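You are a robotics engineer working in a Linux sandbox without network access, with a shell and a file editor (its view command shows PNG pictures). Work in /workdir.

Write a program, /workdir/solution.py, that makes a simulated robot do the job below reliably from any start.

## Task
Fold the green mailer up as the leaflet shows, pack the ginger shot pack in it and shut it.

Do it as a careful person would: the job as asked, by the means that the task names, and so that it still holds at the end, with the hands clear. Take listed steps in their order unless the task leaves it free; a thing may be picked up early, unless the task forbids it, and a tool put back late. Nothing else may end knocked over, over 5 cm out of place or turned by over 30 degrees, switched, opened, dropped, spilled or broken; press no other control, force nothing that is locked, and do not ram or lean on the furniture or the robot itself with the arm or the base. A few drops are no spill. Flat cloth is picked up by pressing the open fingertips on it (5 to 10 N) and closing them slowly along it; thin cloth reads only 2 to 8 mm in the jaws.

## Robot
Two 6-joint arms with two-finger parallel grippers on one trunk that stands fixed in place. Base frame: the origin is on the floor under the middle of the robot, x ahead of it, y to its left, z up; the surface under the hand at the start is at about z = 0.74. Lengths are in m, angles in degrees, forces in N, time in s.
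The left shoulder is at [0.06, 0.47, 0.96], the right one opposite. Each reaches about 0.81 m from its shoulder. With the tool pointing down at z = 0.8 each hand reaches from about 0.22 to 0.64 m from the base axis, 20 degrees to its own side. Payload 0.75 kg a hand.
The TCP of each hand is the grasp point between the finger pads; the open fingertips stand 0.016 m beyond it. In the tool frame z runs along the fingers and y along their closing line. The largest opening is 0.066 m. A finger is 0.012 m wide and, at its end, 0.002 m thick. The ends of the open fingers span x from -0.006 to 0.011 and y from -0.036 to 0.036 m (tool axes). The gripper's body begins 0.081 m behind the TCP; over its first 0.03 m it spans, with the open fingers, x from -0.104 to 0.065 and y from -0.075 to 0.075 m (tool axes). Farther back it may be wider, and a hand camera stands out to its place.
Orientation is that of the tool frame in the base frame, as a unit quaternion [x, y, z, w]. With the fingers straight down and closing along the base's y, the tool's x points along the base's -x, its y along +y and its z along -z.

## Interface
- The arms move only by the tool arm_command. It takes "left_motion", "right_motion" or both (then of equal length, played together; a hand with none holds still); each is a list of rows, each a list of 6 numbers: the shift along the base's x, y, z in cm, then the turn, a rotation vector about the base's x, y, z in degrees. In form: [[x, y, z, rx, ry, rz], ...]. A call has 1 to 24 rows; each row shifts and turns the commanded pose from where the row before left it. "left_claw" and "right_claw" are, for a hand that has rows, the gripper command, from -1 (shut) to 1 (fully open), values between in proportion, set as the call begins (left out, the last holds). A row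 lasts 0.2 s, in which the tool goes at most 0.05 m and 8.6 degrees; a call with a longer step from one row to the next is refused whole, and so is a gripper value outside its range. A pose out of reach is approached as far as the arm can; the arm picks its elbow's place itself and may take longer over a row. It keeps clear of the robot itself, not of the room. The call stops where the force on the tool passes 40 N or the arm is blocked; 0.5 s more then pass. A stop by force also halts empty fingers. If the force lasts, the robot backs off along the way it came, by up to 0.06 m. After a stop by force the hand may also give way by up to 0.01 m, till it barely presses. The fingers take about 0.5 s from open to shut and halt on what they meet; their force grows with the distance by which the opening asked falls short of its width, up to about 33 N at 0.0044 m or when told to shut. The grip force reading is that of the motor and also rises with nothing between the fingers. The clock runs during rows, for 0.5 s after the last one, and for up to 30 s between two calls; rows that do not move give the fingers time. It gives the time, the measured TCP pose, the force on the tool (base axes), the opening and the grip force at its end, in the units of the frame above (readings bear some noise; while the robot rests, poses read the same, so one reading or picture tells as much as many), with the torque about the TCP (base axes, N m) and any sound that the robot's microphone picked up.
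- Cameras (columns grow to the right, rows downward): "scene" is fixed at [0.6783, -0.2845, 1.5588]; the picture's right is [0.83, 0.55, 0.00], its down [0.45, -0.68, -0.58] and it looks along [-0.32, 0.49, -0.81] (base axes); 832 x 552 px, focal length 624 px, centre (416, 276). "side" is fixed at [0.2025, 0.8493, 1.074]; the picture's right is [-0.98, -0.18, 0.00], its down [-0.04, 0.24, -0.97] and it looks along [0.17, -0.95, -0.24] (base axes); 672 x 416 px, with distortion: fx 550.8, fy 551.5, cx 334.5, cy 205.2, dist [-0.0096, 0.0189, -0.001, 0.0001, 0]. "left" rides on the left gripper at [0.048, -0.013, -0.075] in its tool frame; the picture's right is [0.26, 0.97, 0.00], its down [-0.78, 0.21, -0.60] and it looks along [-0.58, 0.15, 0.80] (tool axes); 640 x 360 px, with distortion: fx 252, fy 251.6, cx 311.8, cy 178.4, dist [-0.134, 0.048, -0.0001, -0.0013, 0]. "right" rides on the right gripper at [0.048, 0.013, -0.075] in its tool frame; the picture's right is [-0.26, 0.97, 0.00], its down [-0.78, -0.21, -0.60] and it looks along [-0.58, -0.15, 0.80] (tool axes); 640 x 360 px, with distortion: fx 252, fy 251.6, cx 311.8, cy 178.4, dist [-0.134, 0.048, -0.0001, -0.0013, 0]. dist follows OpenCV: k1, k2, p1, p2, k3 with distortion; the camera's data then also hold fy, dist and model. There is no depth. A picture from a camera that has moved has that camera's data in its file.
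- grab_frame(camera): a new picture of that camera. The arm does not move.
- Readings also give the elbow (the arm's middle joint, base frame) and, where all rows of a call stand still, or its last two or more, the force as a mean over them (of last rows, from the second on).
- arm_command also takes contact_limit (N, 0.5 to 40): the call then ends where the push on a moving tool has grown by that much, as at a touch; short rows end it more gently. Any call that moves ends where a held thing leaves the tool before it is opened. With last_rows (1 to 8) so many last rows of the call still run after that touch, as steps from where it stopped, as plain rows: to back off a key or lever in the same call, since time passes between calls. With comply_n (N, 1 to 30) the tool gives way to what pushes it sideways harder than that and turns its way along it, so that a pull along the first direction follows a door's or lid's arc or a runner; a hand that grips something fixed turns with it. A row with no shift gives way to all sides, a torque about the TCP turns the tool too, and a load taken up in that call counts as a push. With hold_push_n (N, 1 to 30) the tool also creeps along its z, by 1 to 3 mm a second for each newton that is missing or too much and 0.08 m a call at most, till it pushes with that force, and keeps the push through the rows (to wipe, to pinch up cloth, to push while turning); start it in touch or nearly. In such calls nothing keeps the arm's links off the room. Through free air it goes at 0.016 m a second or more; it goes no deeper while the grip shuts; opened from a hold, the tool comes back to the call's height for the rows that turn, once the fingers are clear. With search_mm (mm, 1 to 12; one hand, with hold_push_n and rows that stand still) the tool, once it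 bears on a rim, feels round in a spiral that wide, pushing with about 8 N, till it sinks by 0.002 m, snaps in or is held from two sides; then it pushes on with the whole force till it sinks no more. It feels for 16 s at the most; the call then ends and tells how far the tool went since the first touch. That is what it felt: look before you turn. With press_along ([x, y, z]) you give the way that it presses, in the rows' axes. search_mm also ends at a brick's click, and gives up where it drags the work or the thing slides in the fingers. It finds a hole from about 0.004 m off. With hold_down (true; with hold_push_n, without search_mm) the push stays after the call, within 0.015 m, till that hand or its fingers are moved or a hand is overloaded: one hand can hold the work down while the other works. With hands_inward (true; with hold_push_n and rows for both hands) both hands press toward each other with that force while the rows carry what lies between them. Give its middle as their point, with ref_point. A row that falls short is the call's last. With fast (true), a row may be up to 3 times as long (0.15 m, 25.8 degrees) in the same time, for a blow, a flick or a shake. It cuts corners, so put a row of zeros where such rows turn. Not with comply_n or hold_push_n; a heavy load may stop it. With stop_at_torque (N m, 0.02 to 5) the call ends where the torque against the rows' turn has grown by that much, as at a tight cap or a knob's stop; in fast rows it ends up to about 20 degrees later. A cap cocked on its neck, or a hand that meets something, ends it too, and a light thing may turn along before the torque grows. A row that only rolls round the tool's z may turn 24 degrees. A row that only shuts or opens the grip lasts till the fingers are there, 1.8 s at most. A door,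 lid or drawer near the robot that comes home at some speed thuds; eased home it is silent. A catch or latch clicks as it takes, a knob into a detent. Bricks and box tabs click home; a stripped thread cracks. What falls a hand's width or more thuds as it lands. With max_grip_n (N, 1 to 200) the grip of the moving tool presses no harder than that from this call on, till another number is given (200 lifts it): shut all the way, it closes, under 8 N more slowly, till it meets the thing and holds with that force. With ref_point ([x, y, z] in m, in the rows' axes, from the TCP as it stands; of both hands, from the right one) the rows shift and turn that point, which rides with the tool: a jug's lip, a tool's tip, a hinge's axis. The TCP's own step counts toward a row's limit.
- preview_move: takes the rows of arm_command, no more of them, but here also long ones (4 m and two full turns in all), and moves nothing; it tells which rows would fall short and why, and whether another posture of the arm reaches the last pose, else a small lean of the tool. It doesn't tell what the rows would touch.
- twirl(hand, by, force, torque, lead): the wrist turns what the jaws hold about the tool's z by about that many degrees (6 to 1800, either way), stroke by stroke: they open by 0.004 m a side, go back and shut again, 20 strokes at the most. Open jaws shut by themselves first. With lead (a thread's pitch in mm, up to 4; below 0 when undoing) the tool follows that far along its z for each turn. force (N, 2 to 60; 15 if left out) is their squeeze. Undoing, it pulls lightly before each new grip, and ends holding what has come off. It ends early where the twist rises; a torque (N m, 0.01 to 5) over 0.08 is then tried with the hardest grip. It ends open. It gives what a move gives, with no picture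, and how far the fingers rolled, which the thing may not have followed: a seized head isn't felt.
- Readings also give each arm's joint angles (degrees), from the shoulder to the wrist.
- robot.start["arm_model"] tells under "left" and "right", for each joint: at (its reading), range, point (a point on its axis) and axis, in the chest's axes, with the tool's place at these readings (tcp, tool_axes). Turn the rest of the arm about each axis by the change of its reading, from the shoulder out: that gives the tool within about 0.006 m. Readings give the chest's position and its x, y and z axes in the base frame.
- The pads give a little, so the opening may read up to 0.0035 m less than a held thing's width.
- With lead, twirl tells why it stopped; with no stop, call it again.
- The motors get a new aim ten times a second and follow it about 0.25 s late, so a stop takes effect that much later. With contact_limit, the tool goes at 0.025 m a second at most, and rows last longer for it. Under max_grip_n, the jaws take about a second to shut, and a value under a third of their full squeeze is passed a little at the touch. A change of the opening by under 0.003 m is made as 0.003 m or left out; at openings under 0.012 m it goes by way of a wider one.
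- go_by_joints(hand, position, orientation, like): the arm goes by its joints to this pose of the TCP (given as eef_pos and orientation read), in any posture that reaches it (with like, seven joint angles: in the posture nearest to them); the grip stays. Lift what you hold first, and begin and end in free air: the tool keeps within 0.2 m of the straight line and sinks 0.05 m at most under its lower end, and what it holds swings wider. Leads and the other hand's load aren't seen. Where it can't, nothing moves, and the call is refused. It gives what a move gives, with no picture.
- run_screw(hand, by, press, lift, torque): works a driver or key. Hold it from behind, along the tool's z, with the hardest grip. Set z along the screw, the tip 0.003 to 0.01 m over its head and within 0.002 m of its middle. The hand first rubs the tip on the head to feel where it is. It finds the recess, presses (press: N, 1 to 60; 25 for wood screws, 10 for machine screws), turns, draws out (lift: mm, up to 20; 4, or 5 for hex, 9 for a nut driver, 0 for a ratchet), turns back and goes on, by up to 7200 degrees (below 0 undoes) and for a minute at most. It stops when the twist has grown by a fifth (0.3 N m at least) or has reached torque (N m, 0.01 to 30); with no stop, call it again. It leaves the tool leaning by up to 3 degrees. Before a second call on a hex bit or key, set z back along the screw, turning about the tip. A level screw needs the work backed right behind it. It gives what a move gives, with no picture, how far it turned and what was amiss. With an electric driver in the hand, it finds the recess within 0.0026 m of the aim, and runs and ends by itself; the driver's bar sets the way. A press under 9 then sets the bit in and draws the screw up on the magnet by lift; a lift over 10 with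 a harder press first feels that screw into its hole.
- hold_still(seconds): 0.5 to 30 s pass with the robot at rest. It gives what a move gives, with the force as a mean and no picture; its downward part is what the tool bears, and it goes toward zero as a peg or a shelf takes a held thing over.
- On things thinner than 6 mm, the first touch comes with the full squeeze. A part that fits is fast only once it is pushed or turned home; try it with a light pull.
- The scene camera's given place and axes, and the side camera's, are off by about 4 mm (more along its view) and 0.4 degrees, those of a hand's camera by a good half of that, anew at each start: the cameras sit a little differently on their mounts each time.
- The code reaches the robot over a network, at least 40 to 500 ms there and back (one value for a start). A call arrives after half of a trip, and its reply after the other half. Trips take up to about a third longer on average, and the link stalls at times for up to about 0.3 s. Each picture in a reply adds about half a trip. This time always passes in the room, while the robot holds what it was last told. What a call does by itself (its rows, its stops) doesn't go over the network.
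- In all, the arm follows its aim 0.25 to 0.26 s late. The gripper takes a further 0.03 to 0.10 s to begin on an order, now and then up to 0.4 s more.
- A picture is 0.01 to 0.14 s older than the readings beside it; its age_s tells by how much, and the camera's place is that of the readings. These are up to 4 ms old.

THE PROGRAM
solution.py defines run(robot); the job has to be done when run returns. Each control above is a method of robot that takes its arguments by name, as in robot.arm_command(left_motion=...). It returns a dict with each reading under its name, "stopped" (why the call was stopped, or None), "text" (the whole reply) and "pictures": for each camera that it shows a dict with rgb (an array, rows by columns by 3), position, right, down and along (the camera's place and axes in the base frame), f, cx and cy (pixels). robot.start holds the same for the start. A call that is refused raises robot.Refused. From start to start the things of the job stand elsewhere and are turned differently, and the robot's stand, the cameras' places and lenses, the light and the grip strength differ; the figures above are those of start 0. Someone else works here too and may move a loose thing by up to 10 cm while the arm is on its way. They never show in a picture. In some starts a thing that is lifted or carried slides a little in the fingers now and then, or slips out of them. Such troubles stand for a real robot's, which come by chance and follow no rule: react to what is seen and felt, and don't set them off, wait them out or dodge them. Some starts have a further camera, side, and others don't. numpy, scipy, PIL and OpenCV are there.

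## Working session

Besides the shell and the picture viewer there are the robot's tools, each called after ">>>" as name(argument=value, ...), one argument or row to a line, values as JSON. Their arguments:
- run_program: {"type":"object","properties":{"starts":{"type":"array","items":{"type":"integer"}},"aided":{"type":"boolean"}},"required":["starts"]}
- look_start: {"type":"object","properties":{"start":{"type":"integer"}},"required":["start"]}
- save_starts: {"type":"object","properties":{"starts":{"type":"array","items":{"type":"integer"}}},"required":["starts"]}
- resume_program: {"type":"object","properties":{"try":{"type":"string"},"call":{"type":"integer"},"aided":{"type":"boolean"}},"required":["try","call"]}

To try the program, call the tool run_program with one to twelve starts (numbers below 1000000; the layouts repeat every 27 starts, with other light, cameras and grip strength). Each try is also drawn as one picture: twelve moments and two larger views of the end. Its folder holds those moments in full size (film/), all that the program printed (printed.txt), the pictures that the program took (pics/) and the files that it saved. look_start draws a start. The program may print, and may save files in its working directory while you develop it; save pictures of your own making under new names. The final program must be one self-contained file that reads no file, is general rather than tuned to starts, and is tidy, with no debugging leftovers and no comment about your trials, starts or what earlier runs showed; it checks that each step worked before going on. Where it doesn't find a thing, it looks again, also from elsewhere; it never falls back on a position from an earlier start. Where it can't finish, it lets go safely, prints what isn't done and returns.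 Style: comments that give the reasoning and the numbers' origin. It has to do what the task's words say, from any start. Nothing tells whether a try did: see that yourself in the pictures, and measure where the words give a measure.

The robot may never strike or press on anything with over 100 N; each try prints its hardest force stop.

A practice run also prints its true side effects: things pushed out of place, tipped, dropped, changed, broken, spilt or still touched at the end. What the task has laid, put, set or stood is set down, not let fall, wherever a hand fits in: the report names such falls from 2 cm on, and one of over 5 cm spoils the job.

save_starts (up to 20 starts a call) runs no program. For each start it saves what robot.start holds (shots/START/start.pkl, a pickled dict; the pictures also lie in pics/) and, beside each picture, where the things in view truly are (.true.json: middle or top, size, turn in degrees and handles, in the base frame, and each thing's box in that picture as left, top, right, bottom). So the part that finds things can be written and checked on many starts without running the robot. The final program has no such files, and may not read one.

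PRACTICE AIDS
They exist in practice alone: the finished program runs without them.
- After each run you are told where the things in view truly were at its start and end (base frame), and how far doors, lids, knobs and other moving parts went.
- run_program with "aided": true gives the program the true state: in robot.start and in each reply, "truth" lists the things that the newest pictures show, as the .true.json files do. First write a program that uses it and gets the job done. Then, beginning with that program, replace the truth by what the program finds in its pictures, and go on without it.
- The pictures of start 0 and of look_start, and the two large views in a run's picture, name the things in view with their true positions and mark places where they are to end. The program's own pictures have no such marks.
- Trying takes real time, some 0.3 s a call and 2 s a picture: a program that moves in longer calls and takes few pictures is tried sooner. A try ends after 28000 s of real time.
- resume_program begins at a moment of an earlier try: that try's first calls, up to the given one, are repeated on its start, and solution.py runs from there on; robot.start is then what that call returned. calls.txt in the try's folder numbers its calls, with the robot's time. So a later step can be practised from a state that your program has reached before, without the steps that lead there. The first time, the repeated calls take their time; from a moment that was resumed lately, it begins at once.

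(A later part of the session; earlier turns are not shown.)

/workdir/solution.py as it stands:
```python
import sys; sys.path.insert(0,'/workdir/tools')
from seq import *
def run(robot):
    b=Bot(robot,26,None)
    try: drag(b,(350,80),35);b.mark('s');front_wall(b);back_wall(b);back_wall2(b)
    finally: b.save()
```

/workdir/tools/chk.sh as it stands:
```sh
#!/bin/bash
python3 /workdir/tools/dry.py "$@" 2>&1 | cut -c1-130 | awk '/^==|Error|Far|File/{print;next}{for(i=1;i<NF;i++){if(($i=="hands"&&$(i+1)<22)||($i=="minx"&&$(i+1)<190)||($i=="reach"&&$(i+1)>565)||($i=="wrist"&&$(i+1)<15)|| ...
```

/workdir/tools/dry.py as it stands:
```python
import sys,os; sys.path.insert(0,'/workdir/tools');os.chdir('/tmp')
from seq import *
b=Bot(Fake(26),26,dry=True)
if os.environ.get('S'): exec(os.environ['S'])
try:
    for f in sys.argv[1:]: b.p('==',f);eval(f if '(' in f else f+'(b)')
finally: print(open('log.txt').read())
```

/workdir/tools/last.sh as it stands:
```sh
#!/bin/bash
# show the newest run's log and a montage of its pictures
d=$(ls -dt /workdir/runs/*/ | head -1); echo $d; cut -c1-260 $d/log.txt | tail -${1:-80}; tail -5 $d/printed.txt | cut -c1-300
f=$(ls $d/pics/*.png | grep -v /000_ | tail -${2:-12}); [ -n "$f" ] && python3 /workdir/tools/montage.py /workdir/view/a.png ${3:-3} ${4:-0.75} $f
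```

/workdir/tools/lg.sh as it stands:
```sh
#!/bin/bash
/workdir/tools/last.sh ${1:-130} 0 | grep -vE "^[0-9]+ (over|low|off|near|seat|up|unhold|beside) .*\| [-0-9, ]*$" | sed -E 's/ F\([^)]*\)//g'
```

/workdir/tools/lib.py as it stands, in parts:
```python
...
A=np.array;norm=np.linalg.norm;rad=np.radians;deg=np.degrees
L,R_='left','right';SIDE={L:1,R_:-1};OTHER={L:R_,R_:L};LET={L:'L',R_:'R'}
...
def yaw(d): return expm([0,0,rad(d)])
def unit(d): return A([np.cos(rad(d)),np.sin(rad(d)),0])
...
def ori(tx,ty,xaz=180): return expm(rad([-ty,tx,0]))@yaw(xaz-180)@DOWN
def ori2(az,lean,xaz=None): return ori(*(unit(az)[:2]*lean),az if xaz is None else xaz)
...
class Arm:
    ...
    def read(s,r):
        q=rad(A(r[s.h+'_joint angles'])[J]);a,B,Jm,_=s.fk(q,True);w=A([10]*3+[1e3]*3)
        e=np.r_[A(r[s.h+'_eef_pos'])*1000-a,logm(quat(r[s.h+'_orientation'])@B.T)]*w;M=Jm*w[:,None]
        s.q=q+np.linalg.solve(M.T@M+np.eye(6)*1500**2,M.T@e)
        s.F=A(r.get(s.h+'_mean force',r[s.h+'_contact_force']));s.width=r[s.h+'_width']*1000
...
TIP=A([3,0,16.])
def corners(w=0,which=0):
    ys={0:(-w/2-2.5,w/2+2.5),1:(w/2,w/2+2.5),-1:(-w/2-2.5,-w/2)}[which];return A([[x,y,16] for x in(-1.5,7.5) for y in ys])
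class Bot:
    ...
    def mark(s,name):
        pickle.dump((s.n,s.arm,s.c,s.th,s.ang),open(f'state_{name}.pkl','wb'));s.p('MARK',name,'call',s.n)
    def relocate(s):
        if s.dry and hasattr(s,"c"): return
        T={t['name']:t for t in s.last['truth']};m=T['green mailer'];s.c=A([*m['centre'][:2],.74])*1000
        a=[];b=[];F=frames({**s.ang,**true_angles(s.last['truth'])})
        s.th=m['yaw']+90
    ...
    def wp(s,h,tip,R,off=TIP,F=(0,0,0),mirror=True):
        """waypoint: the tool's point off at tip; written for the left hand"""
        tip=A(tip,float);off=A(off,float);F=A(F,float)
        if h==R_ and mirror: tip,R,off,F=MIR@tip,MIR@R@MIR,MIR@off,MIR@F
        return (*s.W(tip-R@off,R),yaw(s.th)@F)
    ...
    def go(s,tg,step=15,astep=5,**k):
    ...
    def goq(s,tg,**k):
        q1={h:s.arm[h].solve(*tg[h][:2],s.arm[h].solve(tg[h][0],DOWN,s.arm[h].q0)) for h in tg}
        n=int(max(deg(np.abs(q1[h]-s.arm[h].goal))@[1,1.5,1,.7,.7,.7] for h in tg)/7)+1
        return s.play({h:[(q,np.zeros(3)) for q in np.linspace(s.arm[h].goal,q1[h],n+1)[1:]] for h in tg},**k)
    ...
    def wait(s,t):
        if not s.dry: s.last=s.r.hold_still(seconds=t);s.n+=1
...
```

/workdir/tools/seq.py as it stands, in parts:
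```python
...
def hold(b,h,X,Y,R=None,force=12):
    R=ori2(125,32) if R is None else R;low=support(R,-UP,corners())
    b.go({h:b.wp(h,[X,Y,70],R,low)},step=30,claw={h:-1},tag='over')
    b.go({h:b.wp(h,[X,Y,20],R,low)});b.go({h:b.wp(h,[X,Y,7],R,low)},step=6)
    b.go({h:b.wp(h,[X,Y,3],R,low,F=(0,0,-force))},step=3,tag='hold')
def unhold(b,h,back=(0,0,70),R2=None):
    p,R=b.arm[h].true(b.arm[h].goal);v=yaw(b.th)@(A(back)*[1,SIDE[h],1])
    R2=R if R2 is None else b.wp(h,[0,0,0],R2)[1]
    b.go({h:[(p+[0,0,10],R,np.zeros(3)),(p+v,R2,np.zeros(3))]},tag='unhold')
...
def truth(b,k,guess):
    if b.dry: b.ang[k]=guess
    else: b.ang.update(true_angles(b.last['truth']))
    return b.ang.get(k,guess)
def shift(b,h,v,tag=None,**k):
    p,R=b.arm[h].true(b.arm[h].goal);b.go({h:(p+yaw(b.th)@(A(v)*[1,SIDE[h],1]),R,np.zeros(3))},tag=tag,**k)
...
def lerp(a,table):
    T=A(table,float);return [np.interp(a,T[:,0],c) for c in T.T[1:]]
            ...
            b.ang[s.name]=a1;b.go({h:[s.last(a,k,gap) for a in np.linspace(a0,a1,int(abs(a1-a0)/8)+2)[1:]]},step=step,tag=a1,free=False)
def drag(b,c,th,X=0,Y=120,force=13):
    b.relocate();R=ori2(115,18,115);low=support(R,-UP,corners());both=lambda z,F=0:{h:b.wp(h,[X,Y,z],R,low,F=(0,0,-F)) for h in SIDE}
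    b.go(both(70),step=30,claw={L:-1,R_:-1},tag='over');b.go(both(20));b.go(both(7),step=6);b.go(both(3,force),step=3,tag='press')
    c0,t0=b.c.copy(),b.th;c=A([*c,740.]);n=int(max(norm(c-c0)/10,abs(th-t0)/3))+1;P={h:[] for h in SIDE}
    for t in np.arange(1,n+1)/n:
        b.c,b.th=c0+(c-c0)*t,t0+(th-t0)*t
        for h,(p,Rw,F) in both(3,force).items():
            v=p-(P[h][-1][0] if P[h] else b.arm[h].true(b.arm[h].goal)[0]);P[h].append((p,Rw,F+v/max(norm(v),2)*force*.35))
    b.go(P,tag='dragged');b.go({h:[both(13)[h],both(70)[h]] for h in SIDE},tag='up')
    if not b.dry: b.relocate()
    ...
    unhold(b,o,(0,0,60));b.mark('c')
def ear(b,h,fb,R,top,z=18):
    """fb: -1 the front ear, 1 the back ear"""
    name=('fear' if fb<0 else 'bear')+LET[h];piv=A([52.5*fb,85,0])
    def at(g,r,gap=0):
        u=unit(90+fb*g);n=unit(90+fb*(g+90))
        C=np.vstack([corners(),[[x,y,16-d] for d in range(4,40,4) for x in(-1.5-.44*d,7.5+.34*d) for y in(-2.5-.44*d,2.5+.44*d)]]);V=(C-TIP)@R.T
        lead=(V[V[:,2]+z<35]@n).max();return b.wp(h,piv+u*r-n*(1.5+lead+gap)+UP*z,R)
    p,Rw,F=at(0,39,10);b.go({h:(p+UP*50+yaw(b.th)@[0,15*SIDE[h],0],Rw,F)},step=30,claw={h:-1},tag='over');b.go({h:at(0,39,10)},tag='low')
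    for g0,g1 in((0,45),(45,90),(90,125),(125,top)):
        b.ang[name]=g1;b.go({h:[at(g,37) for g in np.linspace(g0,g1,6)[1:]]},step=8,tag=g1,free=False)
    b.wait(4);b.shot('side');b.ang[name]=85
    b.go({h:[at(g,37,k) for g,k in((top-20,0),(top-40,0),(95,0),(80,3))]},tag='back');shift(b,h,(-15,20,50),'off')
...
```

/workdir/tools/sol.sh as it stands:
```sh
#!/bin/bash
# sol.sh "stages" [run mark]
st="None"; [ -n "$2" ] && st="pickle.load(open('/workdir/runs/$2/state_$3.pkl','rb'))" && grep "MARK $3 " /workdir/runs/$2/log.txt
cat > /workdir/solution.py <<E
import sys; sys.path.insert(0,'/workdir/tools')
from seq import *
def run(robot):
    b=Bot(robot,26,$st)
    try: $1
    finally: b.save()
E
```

```bash
cd /workdir; python3 - <<'E'
s=open('tools/seq.py').read()
a=s.index('def ear(b,h')
s=s[:a]+'''def ear(b,h,fb,R,stops,r=37,z=20,wait=5):
    """fb: -1 the front ear, 1 the back ear"""
    name=('fear' if fb<0 else 'bear')+LET[h];wall=truth(b,'front' if fb<0 else 'back',83);piv=A([(52.5+z/np.tan(rad(wall)))*fb,85,0])
    def at(g,r,gap=0,F=0):
        u=unit(90+fb*g);n=unit(90+fb*(g+90))
        C=np.vstack([corners(),[[x,y,16-d] for d in range(4,40,4) for x in(-1.5-.44*d,7.5+.34*d) for y in(-2.5-.44*d,2.5+.44*d)]]);V=(C-TIP)@R.T
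        V=V[(V[:,2]+z<np.interp(V@u+r,[24,47.6],[45,29]))&(V@u+r<50)];return b.wp(h,piv+u*r-n*(1.5+(V@n).max()+gap)+UP*z,R,F=n*F)
    g0=min(truth(b,name,stops[0]),stops[0]);p,Rw,F=at(g0,40,9);b.go({h:(p+UP*45+yaw(b.th)@[0,20*SIDE[h],0],Rw,F)},step=30,claw={h:-1},tag='over');b.go({h:at(g0,40,9)},tag='low')
    for g1 in stops[1:]:
        b.ang[name]=g1;b.go({h:[at(g,np.interp(g,[30,60],[40,r]),F=1.5) for g in np.linspace(g0,g1,6)[1:]]},step=8,tag=g1,free=False);g0=g1
    if wait: b.wait(wait)
    rest=g1*.55;b.ang[name]=rest
    b.go({h:[at(g,r,k) for g,k in zip(np.linspace(g1,rest,5)[1:],(0,0,0,4))]},tag='back');shift(b,h,(-10 if wait else 0,20,45),'off')
def ears(b,h):
    o=OTHER[h];b.go({h:b.wp(h,[-10,175,80],ori(0,15,90)),o:b.wp(o,[-10,160,80],ori(-5,20,165))},step=25)
    hold(b,o,-10,115,ori(-8,22,165),force=20);b.relocate()
    b.go({h:b.wp(h,[60,175,70],ori(0,35,90))},step=25)
    ear(b,h,1,ori(0,35,90),[0,48],r=40,wait=0);b.go({h:[b.wp(h,[0,180,80],ori(0,5,60)),b.wp(h,[0,160,80],ori(-22,3,10))]},step=25)
    ear(b,h,1,ori(-24,6,5),[20,60,110,150]);ear(b,h,-1,ori(-10,3,5),[0,60,110,152]);b.go({h:b.wp(h,[-20,170,80],ori(0,10,120))},step=25);unhold(b,o,(0,20,70));b.mark('d'+LET[h])
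'''
s=s.replace("def drag(b,c,th,X=0,Y=120,force=13):\n    b.relocate();R=ori2(115,18,115)","def drag(b,c,th,X=0,Y=120,force=13,R=ori2(115,18,115)):\n    b.relocate()")
open('tools/seq.py','w').write(s)
E
S="b.c=A([347,75,740.]);b.th=35;b.ang={'front':81,'back':84};b.goq({L:b.wp(L,[90,190,110],ori(10,15,180)),R_:b.wp(R_,[-10,165,60],ori2(90,25,110))})" tools/chk.sh "drag(b,(400,20),0,X=-5,Y=160,R=ori2(100,15,130))" "ears(b,L)" "ears(b,R_)" 
```

```text
== drag(b,(400,20),0,X=-5,Y=160,R=ori2(100,15,130))
None l r 4 table 75 hands 162 reach 544 wrist 17 minx 175 l:lid 17 r:lid 17 -14 17 50 19 61 -49
None l r 3 table 62 hands 162 reach 542 wrist 15 minx 175 l:wingL 6 r:wingR 6 -16 15 51 19 59 -50
press l r 4 table 58 hands 162 reach 542 wrist 14 minx 171 l:wingL 3 r:wingR 3 -16 14 52 19 59 -50
dragged l r 13 table 58 hands 161 reach 537 wrist 14 minx 177 l:wingL 3 r:tuck 1 14 35 -28 20 34 -23
up l r 8 table 60 hands 162 reach 437 wrist 34 minx 316 l:wingL 5 r:wingR 5 11 44 -23 17 43 -18
== ears(b,L)
low l 4 table 62 hands 128 reach 444 wrist 28 minx 306 l:wingL 1 r:wingR 8 -31 28 -110
60 l 8 table 62 hands 113 reach 440 wrist 28 minx 264 l:wingL 3 r:wingR 8 -36 28 -100
== ears(b,R_)
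low r 4 table 62 hands 128 reach 464 wrist 30 minx 306 l:wingL 8 r:wingR 1 -23 30 -108
60 r 8 table 62 hands 113 reach 461 wrist 29 minx 264 l:wingL 8 r:wingR 3 -27 30 -99
```

```bash
cd /workdir; python3 - <<'E'
s=open('tools/seq.py').read()
s=s.replace("""def ear(b,h,fb,R,stops,r=37,z=20,wait=5):""","""def carry(b,h,c,th,Y=25,R=ori(0,12,270)):
    b.relocate();at=lambda z,X=-53.5:b.wp(h,[X,Y,z],R)
    b.go({h:at(80,-58)},step=30,claw={h:.2},tag='over');b.go({h:at(16,-56)},tag='low');b.go({h:at(16)},claw={h:-1},tag='pinch',free=False)
    c0,t0=b.c.copy(),b.th;c=A([*c,740.]);n=int(max(norm(c-c0)/12,abs(th-t0)/4))+1;P=[]
    for t in np.arange(1,n+1)/n: b.c,b.th=c0+(c-c0)*t,t0+(th-t0)*t;P.append(at(16))
    b.go({h:P},tag='carried');b.go({h:at(16,-55)},claw={h:.2},still=3);b.go({h:at(80,-58)},tag='up');b.relocate()
def ear(b,h,fb,table,stops,r=37,z=20,wait=5):""")
s=s.replace("""        u=unit(90+fb*g);n=unit(90+fb*(g+90))
""","""        u=unit(90+fb*g);n=unit(90+fb*(g+90));R=ori(*lerp(g,table))
""")
s=s.replace("ear(b,h,1,ori(0,35,90),[0,48]","ear(b,h,1,[(0,0,35,90)],[0,50]").replace("ear(b,h,1,ori(-24,6,5),[20,60,110,150]);ear(b,h,-1,ori(-10,3,5),","ear(b,h,1,[(25,-29,12,0),(80,-22,4,0)],[22,60,110,150]);ear(b,h,-1,[(0,-10,3,0)],")
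s=s.replace("hold(b,o,-10,115,ori(-8,22,165),force=20)","hold(b,o,-12,120,ori(-8,26,170),force=20)")
open('tools/seq.py','w').write(s)
E
S="b.c=A([347,75,740.]);b.th=35;b.ang={'front':81,'back':84};b.goq({L:b.wp(L,[90,190,110],ori(10,15,180)),R_:b.wp(R_,[-10,165,60],ori2(90,25,110))})" tools/chk.sh "b.go({R_:b.wp(R_,[-50,130,90],ori(0,10,200))},step=30)" "carry(b,R_,(400,20),0)" "ears(b,L)" "ears(b,R_)"; tools/sol.sh "b.go({R_:b.wp(R_,[-50,130,90],ori(0,10,200))},step=30);carry(b,R_,(400,20),0);b.mark('c2');ears(b,L);b.shot('side','scene');ears(b,R_);b.shot('side','scene')" 030_start26 c 
```

```text
== b.go({R_:b.wp(R_,[-50,130,90],ori(0,10,200))},step=30)
== carry(b,R_,(400,20),0)
== ears(b,L)
low l 4 table 53 hands 157 reach 416 wrist 16 minx 292 l:wingL 5 r:wingR 17 -47 16 -99
== ears(b,R_)
low r 4 table 53 hands 157 reach 437 wrist 18 minx 292 l:wingL 17 r:wingR 5 -37 18 -99
MARK c call 74
```

>>> resume_program(
  try="030_start26",
  call=74,
  aided=true,
)

```text
start 26: the program ran to its end; ended at 380 s after 74 calls; force stops 1, the hardest at 40 N; side effects: none; picture: runs/031_start26/film.png
truly, at the start (base frame, m): green mailer middle [0.358, 0.054, 0.741], turned -93.0 degrees; ginger shot pack middle [0.537, -0.212, 0.758], turned 97.0 degrees; green mailer inside top [0.362, 0.054, 0.743], turned -93.0 degrees; kale wad middle [0.481, -0.35, 0.764], turned -85.0 degrees; pineapple cube middle [0.41, -0.375, 0.764], turned -111.0 degrees; green mailer right inner wall middle [0.35, -0.112, 0.741], turned to 0.0 degrees (shut 90.0, open 0.0); green mailer right wall top middle [0.351, -0.085, 0.741], turned to 0.0 degrees (shut 90.0, open 0.0); kale wad middle [0.477, -0.407, 0.764], turned -98.0 degrees; pineapple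 cube middle [0.405, -0.435, 0.764], turned -97.0 degrees; green mailer right back ear middle [0.428, -0.057, 0.741], turned to 0.0 degrees (shut 90.0, open 0.0); green mailer right outer wall middle [0.353, -0.058, 0.741], turned to 0.0 degrees (shut 90.0, open 0.0); green mailer front wall middle [0.282, 0.058, 0.741], turned to 0.0 degrees (shut 90.0, open 0.0); small chopping board middle [0.445, -0.435, 0.746], turned -90.0 degrees; green mailer left front ear middle [0.288, 0.165, 0.741], turned to -0.0 degrees (shut 90.0, open 0.0); green mailer right lid wing middle [0.506, -0.047, 0.741], turned to 0.0 degrees (shut 90.0, open 0.0); green mailer right front ear middle [0.278, -0.05, 0.741], turned to -0.0 degrees (shut 90.0, open 0.0)
truly, at the end (base frame, m): green mailer middle [0.438, 0.003, 0.742], turned -87.0 degrees; ginger shot pack middle [0.537, -0.212, 0.758], turned 97.0 degrees; green mailer inside top [0.442, 0.003, 0.743], turned -87.0 degrees; green mailer left front ear middle [0.382, 0.103, 0.768], turned to 36.7 degrees (shut 90.0, open 0.0); green mailer left inner wall middle [0.428, 0.169, 0.742], turned to 0.4 degrees (shut 90.0, open 0.0); green mailer left wall top middle [0.43, 0.142, 0.742], turned to -0.5 degrees (shut 90.0, open 0.0); green mailer left outer wall middle [0.431, 0.115, 0.742], turned to 0.1 degrees (shut 90.0, open 0.0); green mailer right inner wall middle [0.448, -0.164, 0.742], turned to 0.1 degrees (shut 90.0, open 0.0); green mailer right front ear middle [0.402, -0.083, 0.772], turned to 94.2 degrees (shut 90.0, open 0.0); green mailer right wall top middle [0.447, -0.137, 0.742], turned to 0.2 degrees (shut 90.0, open 0.0); green mailer left back ear middle [0.471, 0.091, 0.77], turned to 88.0 degrees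 (shut 90.0, open 0.0); green mailer right outer wall middle [0.445, -0.109, 0.742], turned to 0.1 degrees (shut 90.0, open 0.0); green mailer left lid wing middle [0.517, 0.102, 0.836], turned to 1.4 degrees (shut 90.0, open 0.0); green mailer right back ear middle [0.482, -0.076, 0.77], turned to 99.7 degrees (shut 90.0, open 0.0); green mailer right lid wing middle [0.529, -0.086, 0.836], turned to -0.1 degrees (shut 90.0, open 0.0); green mailer front wall middle [0.376, -0.001, 0.763], turned to 65.1 degrees (shut 90.0, open 0.0)
truly, parts that move: green mailer right inner wall turns from 90 (shut) to 0 (open) degrees: 0 at the start, 0 to 0.2 on the way, 0.1 at the end; green mailer right wall top turns from 90 (shut) to 0 (open) degrees: 0 at the start, -0.2 to 0.3 on the way, 0.2 at the end; green mailer right back ear turns from 90 (shut) to 0 (open) degrees: 0 at the start, -16.3 to 169.4 on the way, 99.7 at the end; green mailer right outer wall turns from 90 (shut) to 0 (open) degrees: 0 at the start, 0 to 1.8 on the way, 0.1 at the end; green mailer front wall turns from 90 (shut) to 0 (open) degrees: 0 at the start, 0 to 137 on the way, 65.1 at the end; green mailer left front ear turns from 90 (shut) to 0 (open) degrees: -0 at the start, -5.2 to 50.4 on the way, 36.7 at the end; green mailer right lid wing turns from 90 (shut) to 0 (open) degrees: 0 at the start, -0.1 to 0 on the way, -0.1 at the end; green mailer right front ear turns from 90 (shut) to 0 (open) degrees: -0 at the start, -5.2 to 164.6 on the way, 94.2 at the end
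```

```bash
cd /workdir; tools/lg.sh; python3 tools/crop.py - 1.3 2 side scene
```

```text
/workdir/runs/031_start26/
76 over r(-57,24,78) e(0.9,-1.2,-1.6) | 0,0,1 0 0 front=81 back=84 bearL=-4 bearR=-4
78 pinch r(-56,24,15) e(-2.4,-0.7,-1.0) | -3,2,2 1 0 front=91
79 carried r(-54,24,16) e(-0.2,-0.8,0.5) | -1,2,2 0 1 back=82
81 up r(-58,25,81) e(0.4,-0.3,0.6) | -1,2,1 0 0 front=81
MARK c2 call 81
87 hold r(-9,117,5) e(-1.0,0.3,0.2) | 1,0,1 0 0 
91 50 l(28,114,21) e(-0.7,-1.5,1.0) | -1,0,3 0 1 back=93 bearL=45
92 back l(47,124,20) e(-0.4,-1.6,-0.1) | -1,0,1 0 0 back=86 bearL=21
97 60 l(31,115,21) e(0.2,-0.9,1.1) | 0,0,1 0 0 back=89 bearL=62
98 110 l(17,82,21) e(-0.5,1.1,1.2) | 0,0,1 0 0 back=91 bearL=110
99 150 l(30,56,21) e(-0.4,-0.2,0.9) | 0,0,1 0 0 back=77 bearL=150
101 back l(20,106,18) e(-0.4,1.9,-1.7) | 0,0,2 0 0 bearL=88
105 60 l(-27,117,21) e(2.5,3.8,0.9) | 4,-1,3 -1 1 front=97 fearL=42 outerL=-4 topL=2
106 110 l(-4,110,23) e(10.3,19.7,2.6) | 15,-7,4 -5 2 front=101 fearL=46 outerL=-9 topL=7 outerR=2
STOP 107 stopped in row 4 (left hand): the force on the tool passed its limit at 40 N (the readings are from after the stop); the commanded pose is now the measured one
109 back l(-22,105,17) e(-1.1,0.8,-2.9) | 19,-29,1 -4 0 front=81 fearL=37 outerL=-0 topL=1 outerR=0
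MARK dL call 113
120 hold l(-8,118,4) e(-0.2,1.0,-0.7) | 19,-30,2 -4 0 
124 50 r(27,119,18) e(-2.2,3.0,-2.1) | -4,-1,2 -1 0 back=90 bearR=41
125 back r(47,128,20) e(-0.6,2.1,0.0) | -4,-1,2 -1 0 back=85 bearR=18
130 60 r(37,117,22) e(6.2,1.1,1.7) | -4,-1,2 -1 0 back=91 bearR=59
131 110 r(31,81,25) e(13.4,0.5,4.6) | -4,-0,2 -1 0 back=84 bearR=127
132 150 r(46,57,26) e(16.0,0.6,5.8) | -1,-0,2 0 0 back=70 bearR=168
134 back r(29,109,18) e(8.1,4.7,-2.1) | -1,-0,2 0 0 bearR=100
138 60 r(-27,111,22) e(1.9,-1.6,1.8) | 2,1,2 1 0 front=92 fearR=56
139 110 r(-7,98,22) e(7.0,7.6,2.4) | 10,5,2 4 0 fearR=83
140 152 r(8,91,23) e(30.6,29.8,3.0) | 21,15,1 7 0 topL=-1 fearR=85
142 back r(-21,105,19) e(-0.0,0.4,-0.9) | 19,13,2 7 0 front=65 fearR=94
MARK dR call 146
['148_side.png', '149_scene.png', '185_side.png', '186_scene.png']
```

View /workdir/view/a.png

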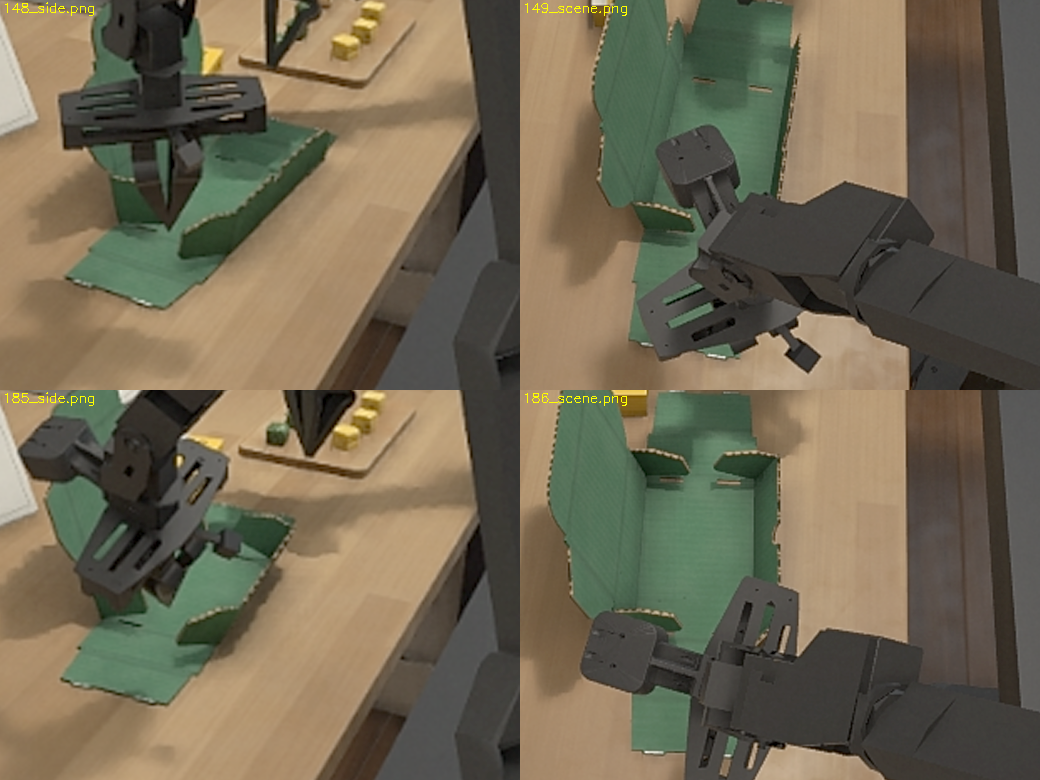

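```bash
cd /workdir; python3 - <<'E'
s=open('tools/seq.py').read()
a=s.index('def ear(b,h')
s=s[:a]+'''def ear(b,h,fb,table,stops,wait=5):
    """fb: -1 the front ear, 1 the back ear; table: angle, lean x, lean y, xaz, r, z"""
    name=('fear' if fb<0 else 'bear')+LET[h];wall=truth(b,'front' if fb<0 else 'back',83)
    def at(g,gap=0,F=0):
        *o,r,z=lerp(g,table);R=ori(*o);u=unit(90+fb*g);n=unit(90+fb*(g+90));piv=A([(52.5+z/np.tan(rad(wall)))*fb,85,0])
        C=np.vstack([corners(),[[x,y,16-d] for d in range(2,44,2) for x in(-1.5-.44*d,7.5+.34*d) for y in(-2.5-.44*d,2.5+.44*d)]]);V=(C-TIP)@R.T
        V=V[(V[:,2]+z<np.interp(V@u+r,[24,47.6],[45,29]))&(V@u+r<50)];return b.wp(h,piv+u*r-n*(1.5+(V@n).max()+gap)+UP*z,R,F=n*F)
    g0=min(truth(b,name,stops[0]),stops[0]);p,Rw,F=at(g0,9);b.go({h:(p+UP*45+yaw(b.th)@[0,20*SIDE[h],0],Rw,F)},step=30,claw={h:-1},tag='over');b.go({h:at(g0,9)},tag='low')
    for g1 in stops[1:]:
        b.ang[name]=g1;b.go({h:[at(g,F=1.5) for g in np.linspace(g0,g1,6)[1:]]},step=8,tag=g1,free=False);g0=g1
    if wait: b.wait(wait)
    rest=g1*.55;b.ang[name]=rest
    b.go({h:[at(g,k) for g,k in zip(np.linspace(g1,rest,5)[1:],(0,0,0,4))]},tag='back');shift(b,h,(-10 if wait else 0,20,45),'off')
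def ears(b,h):
    o=OTHER[h];b.go({h:b.wp(h,[-10,175,80],ori(0,15,90)),o:b.wp(o,[-10,160,80],ori(-5,20,165))},step=25)
    hold(b,o,-12,120,ori(-8,26,170),force=20);b.relocate()
    b.go({h:b.wp(h,[60,175,70],ori(0,35,90))},step=25)
    ear(b,h,1,[(0,0,35,90,41,13),(50,0,35,90,41,18)],[0,50],wait=0);b.go({h:[b.wp(h,[0,180,80],ori(0,5,60)),b.wp(h,[0,160,80],ori(-22,3,10))]},step=25)
    ear(b,h,1,[(25,-29,12,0,40,15),(80,-22,4,0,37,20),(150,-22,4,0,37,20)],[22,60,110,148])
    ear(b,h,-1,[(0,-23,4,0,40,10),(90,-14,12,0,37,17),(150,-12,8,0,37,18)],[0,30,60,90,120,148]);b.go({h:b.wp(h,[-20,170,80],ori(0,10,120))},step=25);unhold(b,o,(0,20,70));b.mark('d'+LET[h])
'''
open('tools/seq.py','w').write(s)
E
S="b.c=A([347,75,740.]);b.th=35;b.ang={'front':81,'back':84};b.goq({L:b.wp(L,[90,190,110],ori(10,15,180)),R_:b.wp(R_,[-10,165,60],ori2(90,25,110))})" tools/chk.sh "b.go({R_:b.wp(R_,[-50,130,90],ori(0,10,200))},step=30)" "carry(b,R_,(412,10),0)" "ears(b,L)" "ears(b,R_)"; tools/sol.sh "b.go({R_:b.wp(R_,[-50,130,90],ori(0,10,200))},step=30);carry(b,R_,(412,10),0);b.mark('c2');ears(b,L);ears(b,R_);b.shot('side','scene')" 030_start26 c 
```

```text
== b.go({R_:b.wp(R_,[-50,130,90],ori(0,10,200))},step=30)
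== carry(b,R_,(412,10),0)
== ears(b,L)
low l 4 table 55 hands 144 reach 382 wrist 28 minx 180 l:fearL* 11 r:wingR 17 -45 28 -86
30 l 6 table 56 hands 143 reach 396 wrist 27 minx 186 l:fearL* 6 r:wingR 17 -33 27 -101
== ears(b,R_)
low r 4 table 55 hands 144 reach 393 wrist 28 minx 180 l:wingL 17 r:fearR* 11 -37 28 -86
30 r 6 table 56 hands 143 reach 405 wrist 26 minx 186 l:wingL 17 r:fearR* 6 -26 26 -101
MARK c call 74
```

>>> resume_program(
  try="030_start26",
  call=74,
  aided=true,
)

```text
start 26: the program ran to its end; ended at 387 s after 76 calls; force stops 0; side effects: none; picture: runs/032_start26/film.png
truly, at the start (base frame, m): green mailer middle [0.358, 0.054, 0.741], turned -93.0 degrees; ginger shot pack middle [0.537, -0.212, 0.758], turned 97.0 degrees; green mailer inside top [0.362, 0.054, 0.743], turned -93.0 degrees; kale wad middle [0.481, -0.35, 0.764], turned -85.0 degrees; pineapple cube middle [0.41, -0.375, 0.764], turned -111.0 degrees; green mailer right inner wall middle [0.35, -0.112, 0.741], turned to 0.0 degrees (shut 90.0, open 0.0); green mailer right wall top middle [0.351, -0.085, 0.741], turned to 0.0 degrees (shut 90.0, open 0.0); kale wad middle [0.477, -0.407, 0.764], turned -98.0 degrees; pineapple cube middle [0.405, -0.435, 0.764], turned -97.0 degrees; green mailer right back ear middle [0.428, -0.057, 0.741], turned to 0.0 degrees (shut 90.0, open 0.0); green mailer right outer wall middle [0.353, -0.058, 0.741], turned to 0.0 degrees (shut 90.0, open 0.0); green mailer front wall middle [0.282, 0.058, 0.741], turned to 0.0 degrees (shut 90.0, open 0.0); small chopping board middle [0.445, -0.435, 0.746], turned -90.0 degrees; green mailer left front ear middle [0.288, 0.165, 0.741], turned to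 -0.0 degrees (shut 90.0, open 0.0); green mailer right lid wing middle [0.506, -0.047, 0.741], turned to 0.0 degrees (shut 90.0, open 0.0); green mailer right front ear middle [0.278, -0.05, 0.741], turned to -0.0 degrees (shut 90.0, open 0.0)
truly, at the end (base frame, m): green mailer middle [0.43, 0.015, 0.741], turned -87.0 degrees; ginger shot pack middle [0.537, -0.212, 0.758], turned 97.0 degrees; green mailer inside top [0.434, 0.015, 0.743], turned -87.0 degrees; green mailer left front ear middle [0.386, 0.112, 0.767], turned to 52.0 degrees (shut 90.0, open 0.0); green mailer left wall top middle [0.424, 0.154, 0.742], turned to 0.5 degrees (shut 90.0, open 0.0); green mailer left inner wall middle [0.423, 0.181, 0.742], turned to -0.0 degrees (shut 90.0, open 0.0); green mailer left outer wall middle [0.425, 0.127, 0.741], turned to -0.0 degrees (shut 90.0, open 0.0); green mailer left back ear middle [0.461, 0.102, 0.768], turned to 86.7 degrees (shut 90.0, open 0.0); green mailer right front ear middle [0.394, -0.087, 0.767], turned to 48.7 degrees (shut 90.0, open 0.0); green mailer left lid wing middle [0.497, 0.112, 0.84], turned to 1.4 degrees (shut 90.0, open 0.0); green mailer right inner wall middle [0.438, -0.152, 0.742], turned to 0.1 degrees (shut 90.0, open 0.0); green mailer right wall top middle [0.437, -0.125, 0.742], turned to 0.2 degrees (shut 90.0, open 0.0); green mailer right outer wall middle [0.435, -0.098, 0.742], turned to 0.5 degrees (shut 90.0, open 0.0); green mailer right back ear middle [0.469, -0.07, 0.768], turned to 87.1 degrees (shut 90.0, open 0.0); green mailer right lid wing middle [0.506, -0.076, 0.84], turned to -0.0 degrees (shut 90.0, open 0.0); green mailer front wall middle [0.373, 0.012, 0.765], turned to 77.9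 degrees (shut 90.0, open 0.0)
truly, parts that move: green mailer right inner wall turns from 90 (shut) to 0 (open) degrees: 0 at the start, 0 to 0.1 on the way, 0.1 at the end; green mailer right wall top turns from 90 (shut) to 0 (open) degrees: 0 at the start, -0.1 to 0.2 on the way, 0.2 at the end; green mailer right back ear turns from 90 (shut) to 0 (open) degrees: 0 at the start, -3.9 to 148.8 on the way, 87.1 at the end; green mailer right outer wall turns from 90 (shut) to 0 (open) degrees: 0 at the start, -0.2 to 1.1 on the way, 0.5 at the end; green mailer front wall turns from 90 (shut) to 0 (open) degrees: 0 at the start, 0 to 92.7 on the way, 77.9 at the end; green mailer left front ear turns from 90 (shut) to 0 (open) degrees: -0 at the start, -0.9 to 88.8 on the way, 52 at the end; green mailer right lid wing turns from 90 (shut) to 0 (open) degrees: 0 at the start, 0 to 0 on the way, -0 at the end; green mailer right front ear turns from 90 (shut) to 0 (open) degrees: -0 at the start, -0.9 to 85.2 on the way, 48.7 at the end
```

```bash
cd /workdir; tools/lg.sh
```

```text
/workdir/runs/032_start26/
76 over r(-57,24,78) e(0.9,-1.2,-1.6) | 0,0,1 0 0 front=81 back=84 bearL=-4 bearR=-4
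78 pinch r(-56,24,16) e(-2.0,-1.2,-0.2) | -2,2,2 1 0 front=90
79 carried r(-53,23,17) e(0.5,-1.5,1.4) | 0,2,2 0 1 back=82
81 up r(-58,26,81) e(-0.1,0.7,0.6) | 0,2,1 0 0 front=81
MARK c2 call 81
87 hold r(-8,116,5) e(0.4,-1.1,0.5) | 0,0,1 0 0 
91 50 l(28,114,18) e(-0.0,-2.2,0.3) | 0,0,3 0 1 back=90 bearL=47
92 back l(48,126,15) e(1.1,-0.9,-0.7) | 0,0,1 0 0 back=85 bearL=21
97 60 l(29,117,19) e(-1.0,-1.8,1.1) | 0,0,1 0 0 back=87 bearL=61
98 110 l(17,82,21) e(0.2,1.5,1.4) | 0,0,2 0 0 bearL=108
99 148 l(30,58,21) e(1.2,0.1,0.9) | 0,0,1 0 0 back=79 bearL=148
101 back l(20,106,19) e(-0.2,1.4,-0.7) | 0,0,1 0 0 bearL=87
105 30 l(-42,123,12) e(0.6,-0.7,-0.5) | 0,0,2 0 0 front=88 fearL=28
106 60 l(-26,111,14) e(0.8,-1.5,-0.3) | 0,0,3 0 1 front=91 fearL=59
107 90 l(-19,95,17) e(-0.3,-0.6,0.0) | 0,0,3 0 1 fearL=85
108 120 l(-10,96,13) e(2.0,10.8,-4.2) | 5,-3,1 -1 0 fearL=88
109 148 l(-4,92,13) e(13.9,27.7,-4.6) | 11,-9,1 -2 0 
111 back l(-20,102,16) e(0.2,-0.3,-0.3) | 11,-10,1 -2 0 front=80 fearL=58
112 off l(-28,123,61) e(1.8,0.6,-0.1) | 11,-10,2 -2 0 fearL=52
MARK dL call 115
120 hold l(-11,118,4) e(-2.6,1.1,-0.6) | 7,-5,2 -2 0 
124 50 r(29,116,18) e(-0.2,-0.9,-0.3) | 0,0,3 0 1 back=92 bearR=46
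125 back r(49,128,15) e(0.6,0.2,-0.8) | 0,0,2 0 0 back=85 bearR=21
130 60 r(28,117,18) e(-2.2,-2.0,-0.2) | 0,0,2 0 0 back=90 bearR=63
131 110 r(15,81,20) e(-1.0,-0.3,0.4) | 0,0,2 0 0 bearR=112
132 148 r(28,57,20) e(-0.6,-0.8,0.4) | 0,0,2 0 0 back=80 bearR=148
134 back r(19,103,20) e(-0.8,-1.4,-0.4) | 0,0,2 0 0 bearR=87
138 30 r(-44,122,13) e(-0.5,-1.8,0.3) | 0,0,2 0 1 front=88 fearR=28
139 60 r(-28,110,15) e(-1.5,-2.3,0.6) | 0,0,4 0 2 front=92 fearR=59
140 90 r(-21,96,16) e(-2.6,-0.1,-0.8) | 0,0,4 0 1 fearR=85
141 120 r(-11,97,13) e(1.7,11.8,-4.2) | 7,3,2 2 0 
142 148 r(-2,94,13) e(16.6,29.5,-5.4) | 15,11,1 4 0 
144 back r(-22,101,17) e(-1.3,-1.5,0.6) | 15,12,2 4 0 front=78 fearR=56
145 off r(-31,122,61) e(-0.3,0.1,-0.4) | 15,12,2 4 0 fearR=49
MARK dR call 148
```

```bash
cd /workdir; python3 - <<'E'
s=open('tools/seq.py').read()
s=s.replace("[(0,-23,4,0,40,10),(90,-14,12,0,37,17),(150,-12,8,0,37,18)],[0,30,60,90,120,148]","[(0,-20,4,20,40,10),(50,-16,14,20,42,11),(70,-10,20,20,42,12),(98,-10,20,20,31,14),(150,-12,12,15,35,17)],[0,50,70,85,100,148]")
open('tools/seq.py','w').write(s)
E
cat > /tmp/S <<'E'
b.c=A([412,10,740.]);b.th=0;b.ang={'front':81,'back':84};b.goq({L:b.wp(L,[-10,175,80],ori(0,15,90)),R_:b.wp(R_,[-10,160,80],ori(-5,20,165))})
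E
S="$(cat /tmp/S)" tools/chk.sh "ears(b,L)" "ears(b,R_)"; tools/sol.sh "ears(b,L);ears(b,R_);b.shot('side','scene')" 032_start26 c2 
```

```text
== ears(b,L)
low l 4 table 56 hands 143 reach 387 wrist 29 minx 185 l:fearL* 11 r:wingR 17 -37 29 -75
== ears(b,R_)
low r 4 table 56 hands 143 reach 397 wrist 29 minx 185 l:wingL 17 r:fearR* 11 -29 29 -74
MARK c2 call 81
```

>>> resume_program(
  try="032_start26",
  call=81,
  aided=true,
)

```text
start 26: the program ran to its end; ended at 387 s after 67 calls; force stops 0; side effects: none; picture: runs/033_start26/film.png
truly, at the start (base frame, m): green mailer middle [0.358, 0.054, 0.741], turned -93.0 degrees; ginger shot pack middle [0.537, -0.212, 0.758], turned 97.0 degrees; green mailer inside top [0.362, 0.054, 0.743], turned -93.0 degrees; kale wad middle [0.481, -0.35, 0.764], turned -85.0 degrees; pineapple cube middle [0.41, -0.375, 0.764], turned -111.0 degrees; green mailer right inner wall middle [0.35, -0.112, 0.741], turned to 0.0 degrees (shut 90.0, open 0.0); green mailer right wall top middle [0.351, -0.085, 0.741], turned to 0.0 degrees (shut 90.0, open 0.0); kale wad middle [0.477, -0.407, 0.764], turned -98.0 degrees; pineapple cube middle [0.405, -0.435, 0.764], turned -97.0 degrees; green mailer right back ear middle [0.428, -0.057, 0.741], turned to 0.0 degrees (shut 90.0, open 0.0); green mailer right outer wall middle [0.353, -0.058, 0.741], turned to 0.0 degrees (shut 90.0, open 0.0); green mailer front wall middle [0.282, 0.058, 0.741], turned to 0.0 degrees (shut 90.0, open 0.0); small chopping board middle [0.445, -0.435, 0.746], turned -90.0 degrees; green mailer left front ear middle [0.288, 0.165, 0.741], turned to -0.0 degrees (shut 90.0, open 0.0); green mailer right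 lid wing middle [0.506, -0.047, 0.741], turned to 0.0 degrees (shut 90.0, open 0.0); green mailer right front ear middle [0.278, -0.05, 0.741], turned to -0.0 degrees (shut 90.0, open 0.0)
truly, at the end (base frame, m): green mailer middle [0.41, 0.012, 0.742], turned -89.0 degrees; ginger shot pack middle [0.537, -0.212, 0.758], turned 97.0 degrees; green mailer inside top [0.414, 0.012, 0.743], turned -89.0 degrees; green mailer left wall top middle [0.409, 0.152, 0.742], turned to 0.2 degrees (shut 90.0, open 0.0); green mailer left front ear middle [0.372, 0.099, 0.77], turned to 84.4 degrees (shut 90.0, open 0.0); green mailer left lid wing middle [0.48, 0.107, 0.84], turned to 1.4 degrees (shut 90.0, open 0.0); green mailer left inner wall middle [0.409, 0.179, 0.742], turned to -0.0 degrees (shut 90.0, open 0.0); green mailer left back ear middle [0.444, 0.099, 0.768], turned to 86.8 degrees (shut 90.0, open 0.0); green mailer left outer wall middle [0.409, 0.125, 0.742], turned to -0.0 degrees (shut 90.0, open 0.0); green mailer right inner wall middle [0.412, -0.154, 0.742], turned to 0.1 degrees (shut 90.0, open 0.0); green mailer right wall top middle [0.412, -0.128, 0.742], turned to 0.2 degrees (shut 90.0, open 0.0); green mailer right front ear middle [0.374, -0.074, 0.77], turned to 88.3 degrees (shut 90.0, open 0.0); green mailer right outer wall middle [0.412, -0.1, 0.741], turned to 0.0 degrees (shut 90.0, open 0.0); green mailer right lid wing middle [0.483, -0.081, 0.84], turned to -0.0 degrees (shut 90.0, open 0.0); green mailer right back ear middle [0.446, -0.074, 0.768], turned to 85.7 degrees (shut 90.0, open 0.0); green mailer lid middle [0.481, 0.013, 0.839], turned to 0.7 degrees (shut 90.0, open 0.0)
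truly, parts that move: green mailer right inner wall turns from 90 (shut) to 0 (open) degrees: 0 at the start, 0 to 0.1 on the way, 0.1 at the end; green mailer right wall top turns from 90 (shut) to 0 (open) degrees: 0 at the start, -0.1 to 0.2 on the way, 0.2 at the end; green mailer right back ear turns from 90 (shut) to 0 (open) degrees: 0 at the start, -3.9 to 146.4 on the way, 85.7 at the end; green mailer right outer wall turns from 90 (shut) to 0 (open) degrees: 0 at the start, 0 to 0.6 on the way, 0 at the end; green mailer front wall turns from 90 (shut) to 0 (open) degrees: 0 at the start, 0 to 92 on the way, 73.8 at the end; green mailer left front ear turns from 90 (shut) to 0 (open) degrees: -0 at the start, -0.9 to 144.2 on the way, 84.4 at the end; green mailer right lid wing turns from 90 (shut) to 0 (open) degrees: 0 at the start, 0 to 0 on the way, -0 at the end; green mailer right front ear turns from 90 (shut) to 0 (open) degrees: -0 at the start, -0.9 to 150.4 on the way, 88.3 at the end
```

```bash
cd /workdir; tools/lg.sh | grep -A9 -E "^1(01|3[34]) back"
```

```text
101 back l(19,106,19) e(-0.6,0.7,-0.7) | 0,0,1 0 0 bearL=87
105 50 l(-25,115,13) e(1.8,-2.0,1.6) | 0,0,2 0 0 front=90 fearL=49
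106 70 l(-15,102,13) e(1.8,-1.6,1.2) | 0,0,1 0 0 fearL=69
107 85 l(-17,96,14) e(2.5,-1.2,1.4) | 0,0,1 0 0 front=85 fearL=84
108 100 l(-20,91,15) e(1.6,-1.5,1.0) | 0,0,2 0 0 front=81 fearL=97
109 148 l(-22,63,18) e(-0.4,-1.8,0.9) | 0,0,1 0 0 front=77 fearL=144
111 back l(-18,103,13) e(1.4,0.4,0.0) | 0,0,1 0 0 front=75 fearL=84
MARK dL call 114
119 hold l(-11,117,4) e(-2.5,-0.3,-0.6) | -2,-2,2 0 0 
123 50 r(30,115,19) e(0.1,-2.0,1.3) | 0,0,3 0 1 back=92 bearR=46
--
133 back r(20,105,21) e(-0.1,0.4,1.1) | 0,0,2 0 0 back=79 bearR=86
137 50 r(-28,116,11) e(-0.5,-1.8,0.2) | 1,-0,2 0 0 front=92 fearR=47
138 70 r(-18,103,12) e(-0.4,-1.3,0.4) | 1,-0,2 0 0 front=89 fearR=69
139 85 r(-21,98,13) e(0.2,0.1,-0.1) | 1,-0,2 0 0 front=85 fearR=83
140 100 r(-25,93,13) e(-1.6,-0.0,-1.0) | 1,-0,2 0 0 front=80 fearR=98
141 148 r(-26,64,16) e(-2.7,-1.1,-1.1) | 1,-0,2 0 0 front=75 fearR=150
143 back r(-21,103,12) e(0.2,-0.0,-1.0) | 1,-0,2 0 0 fearR=88
MARK dR call 146
```

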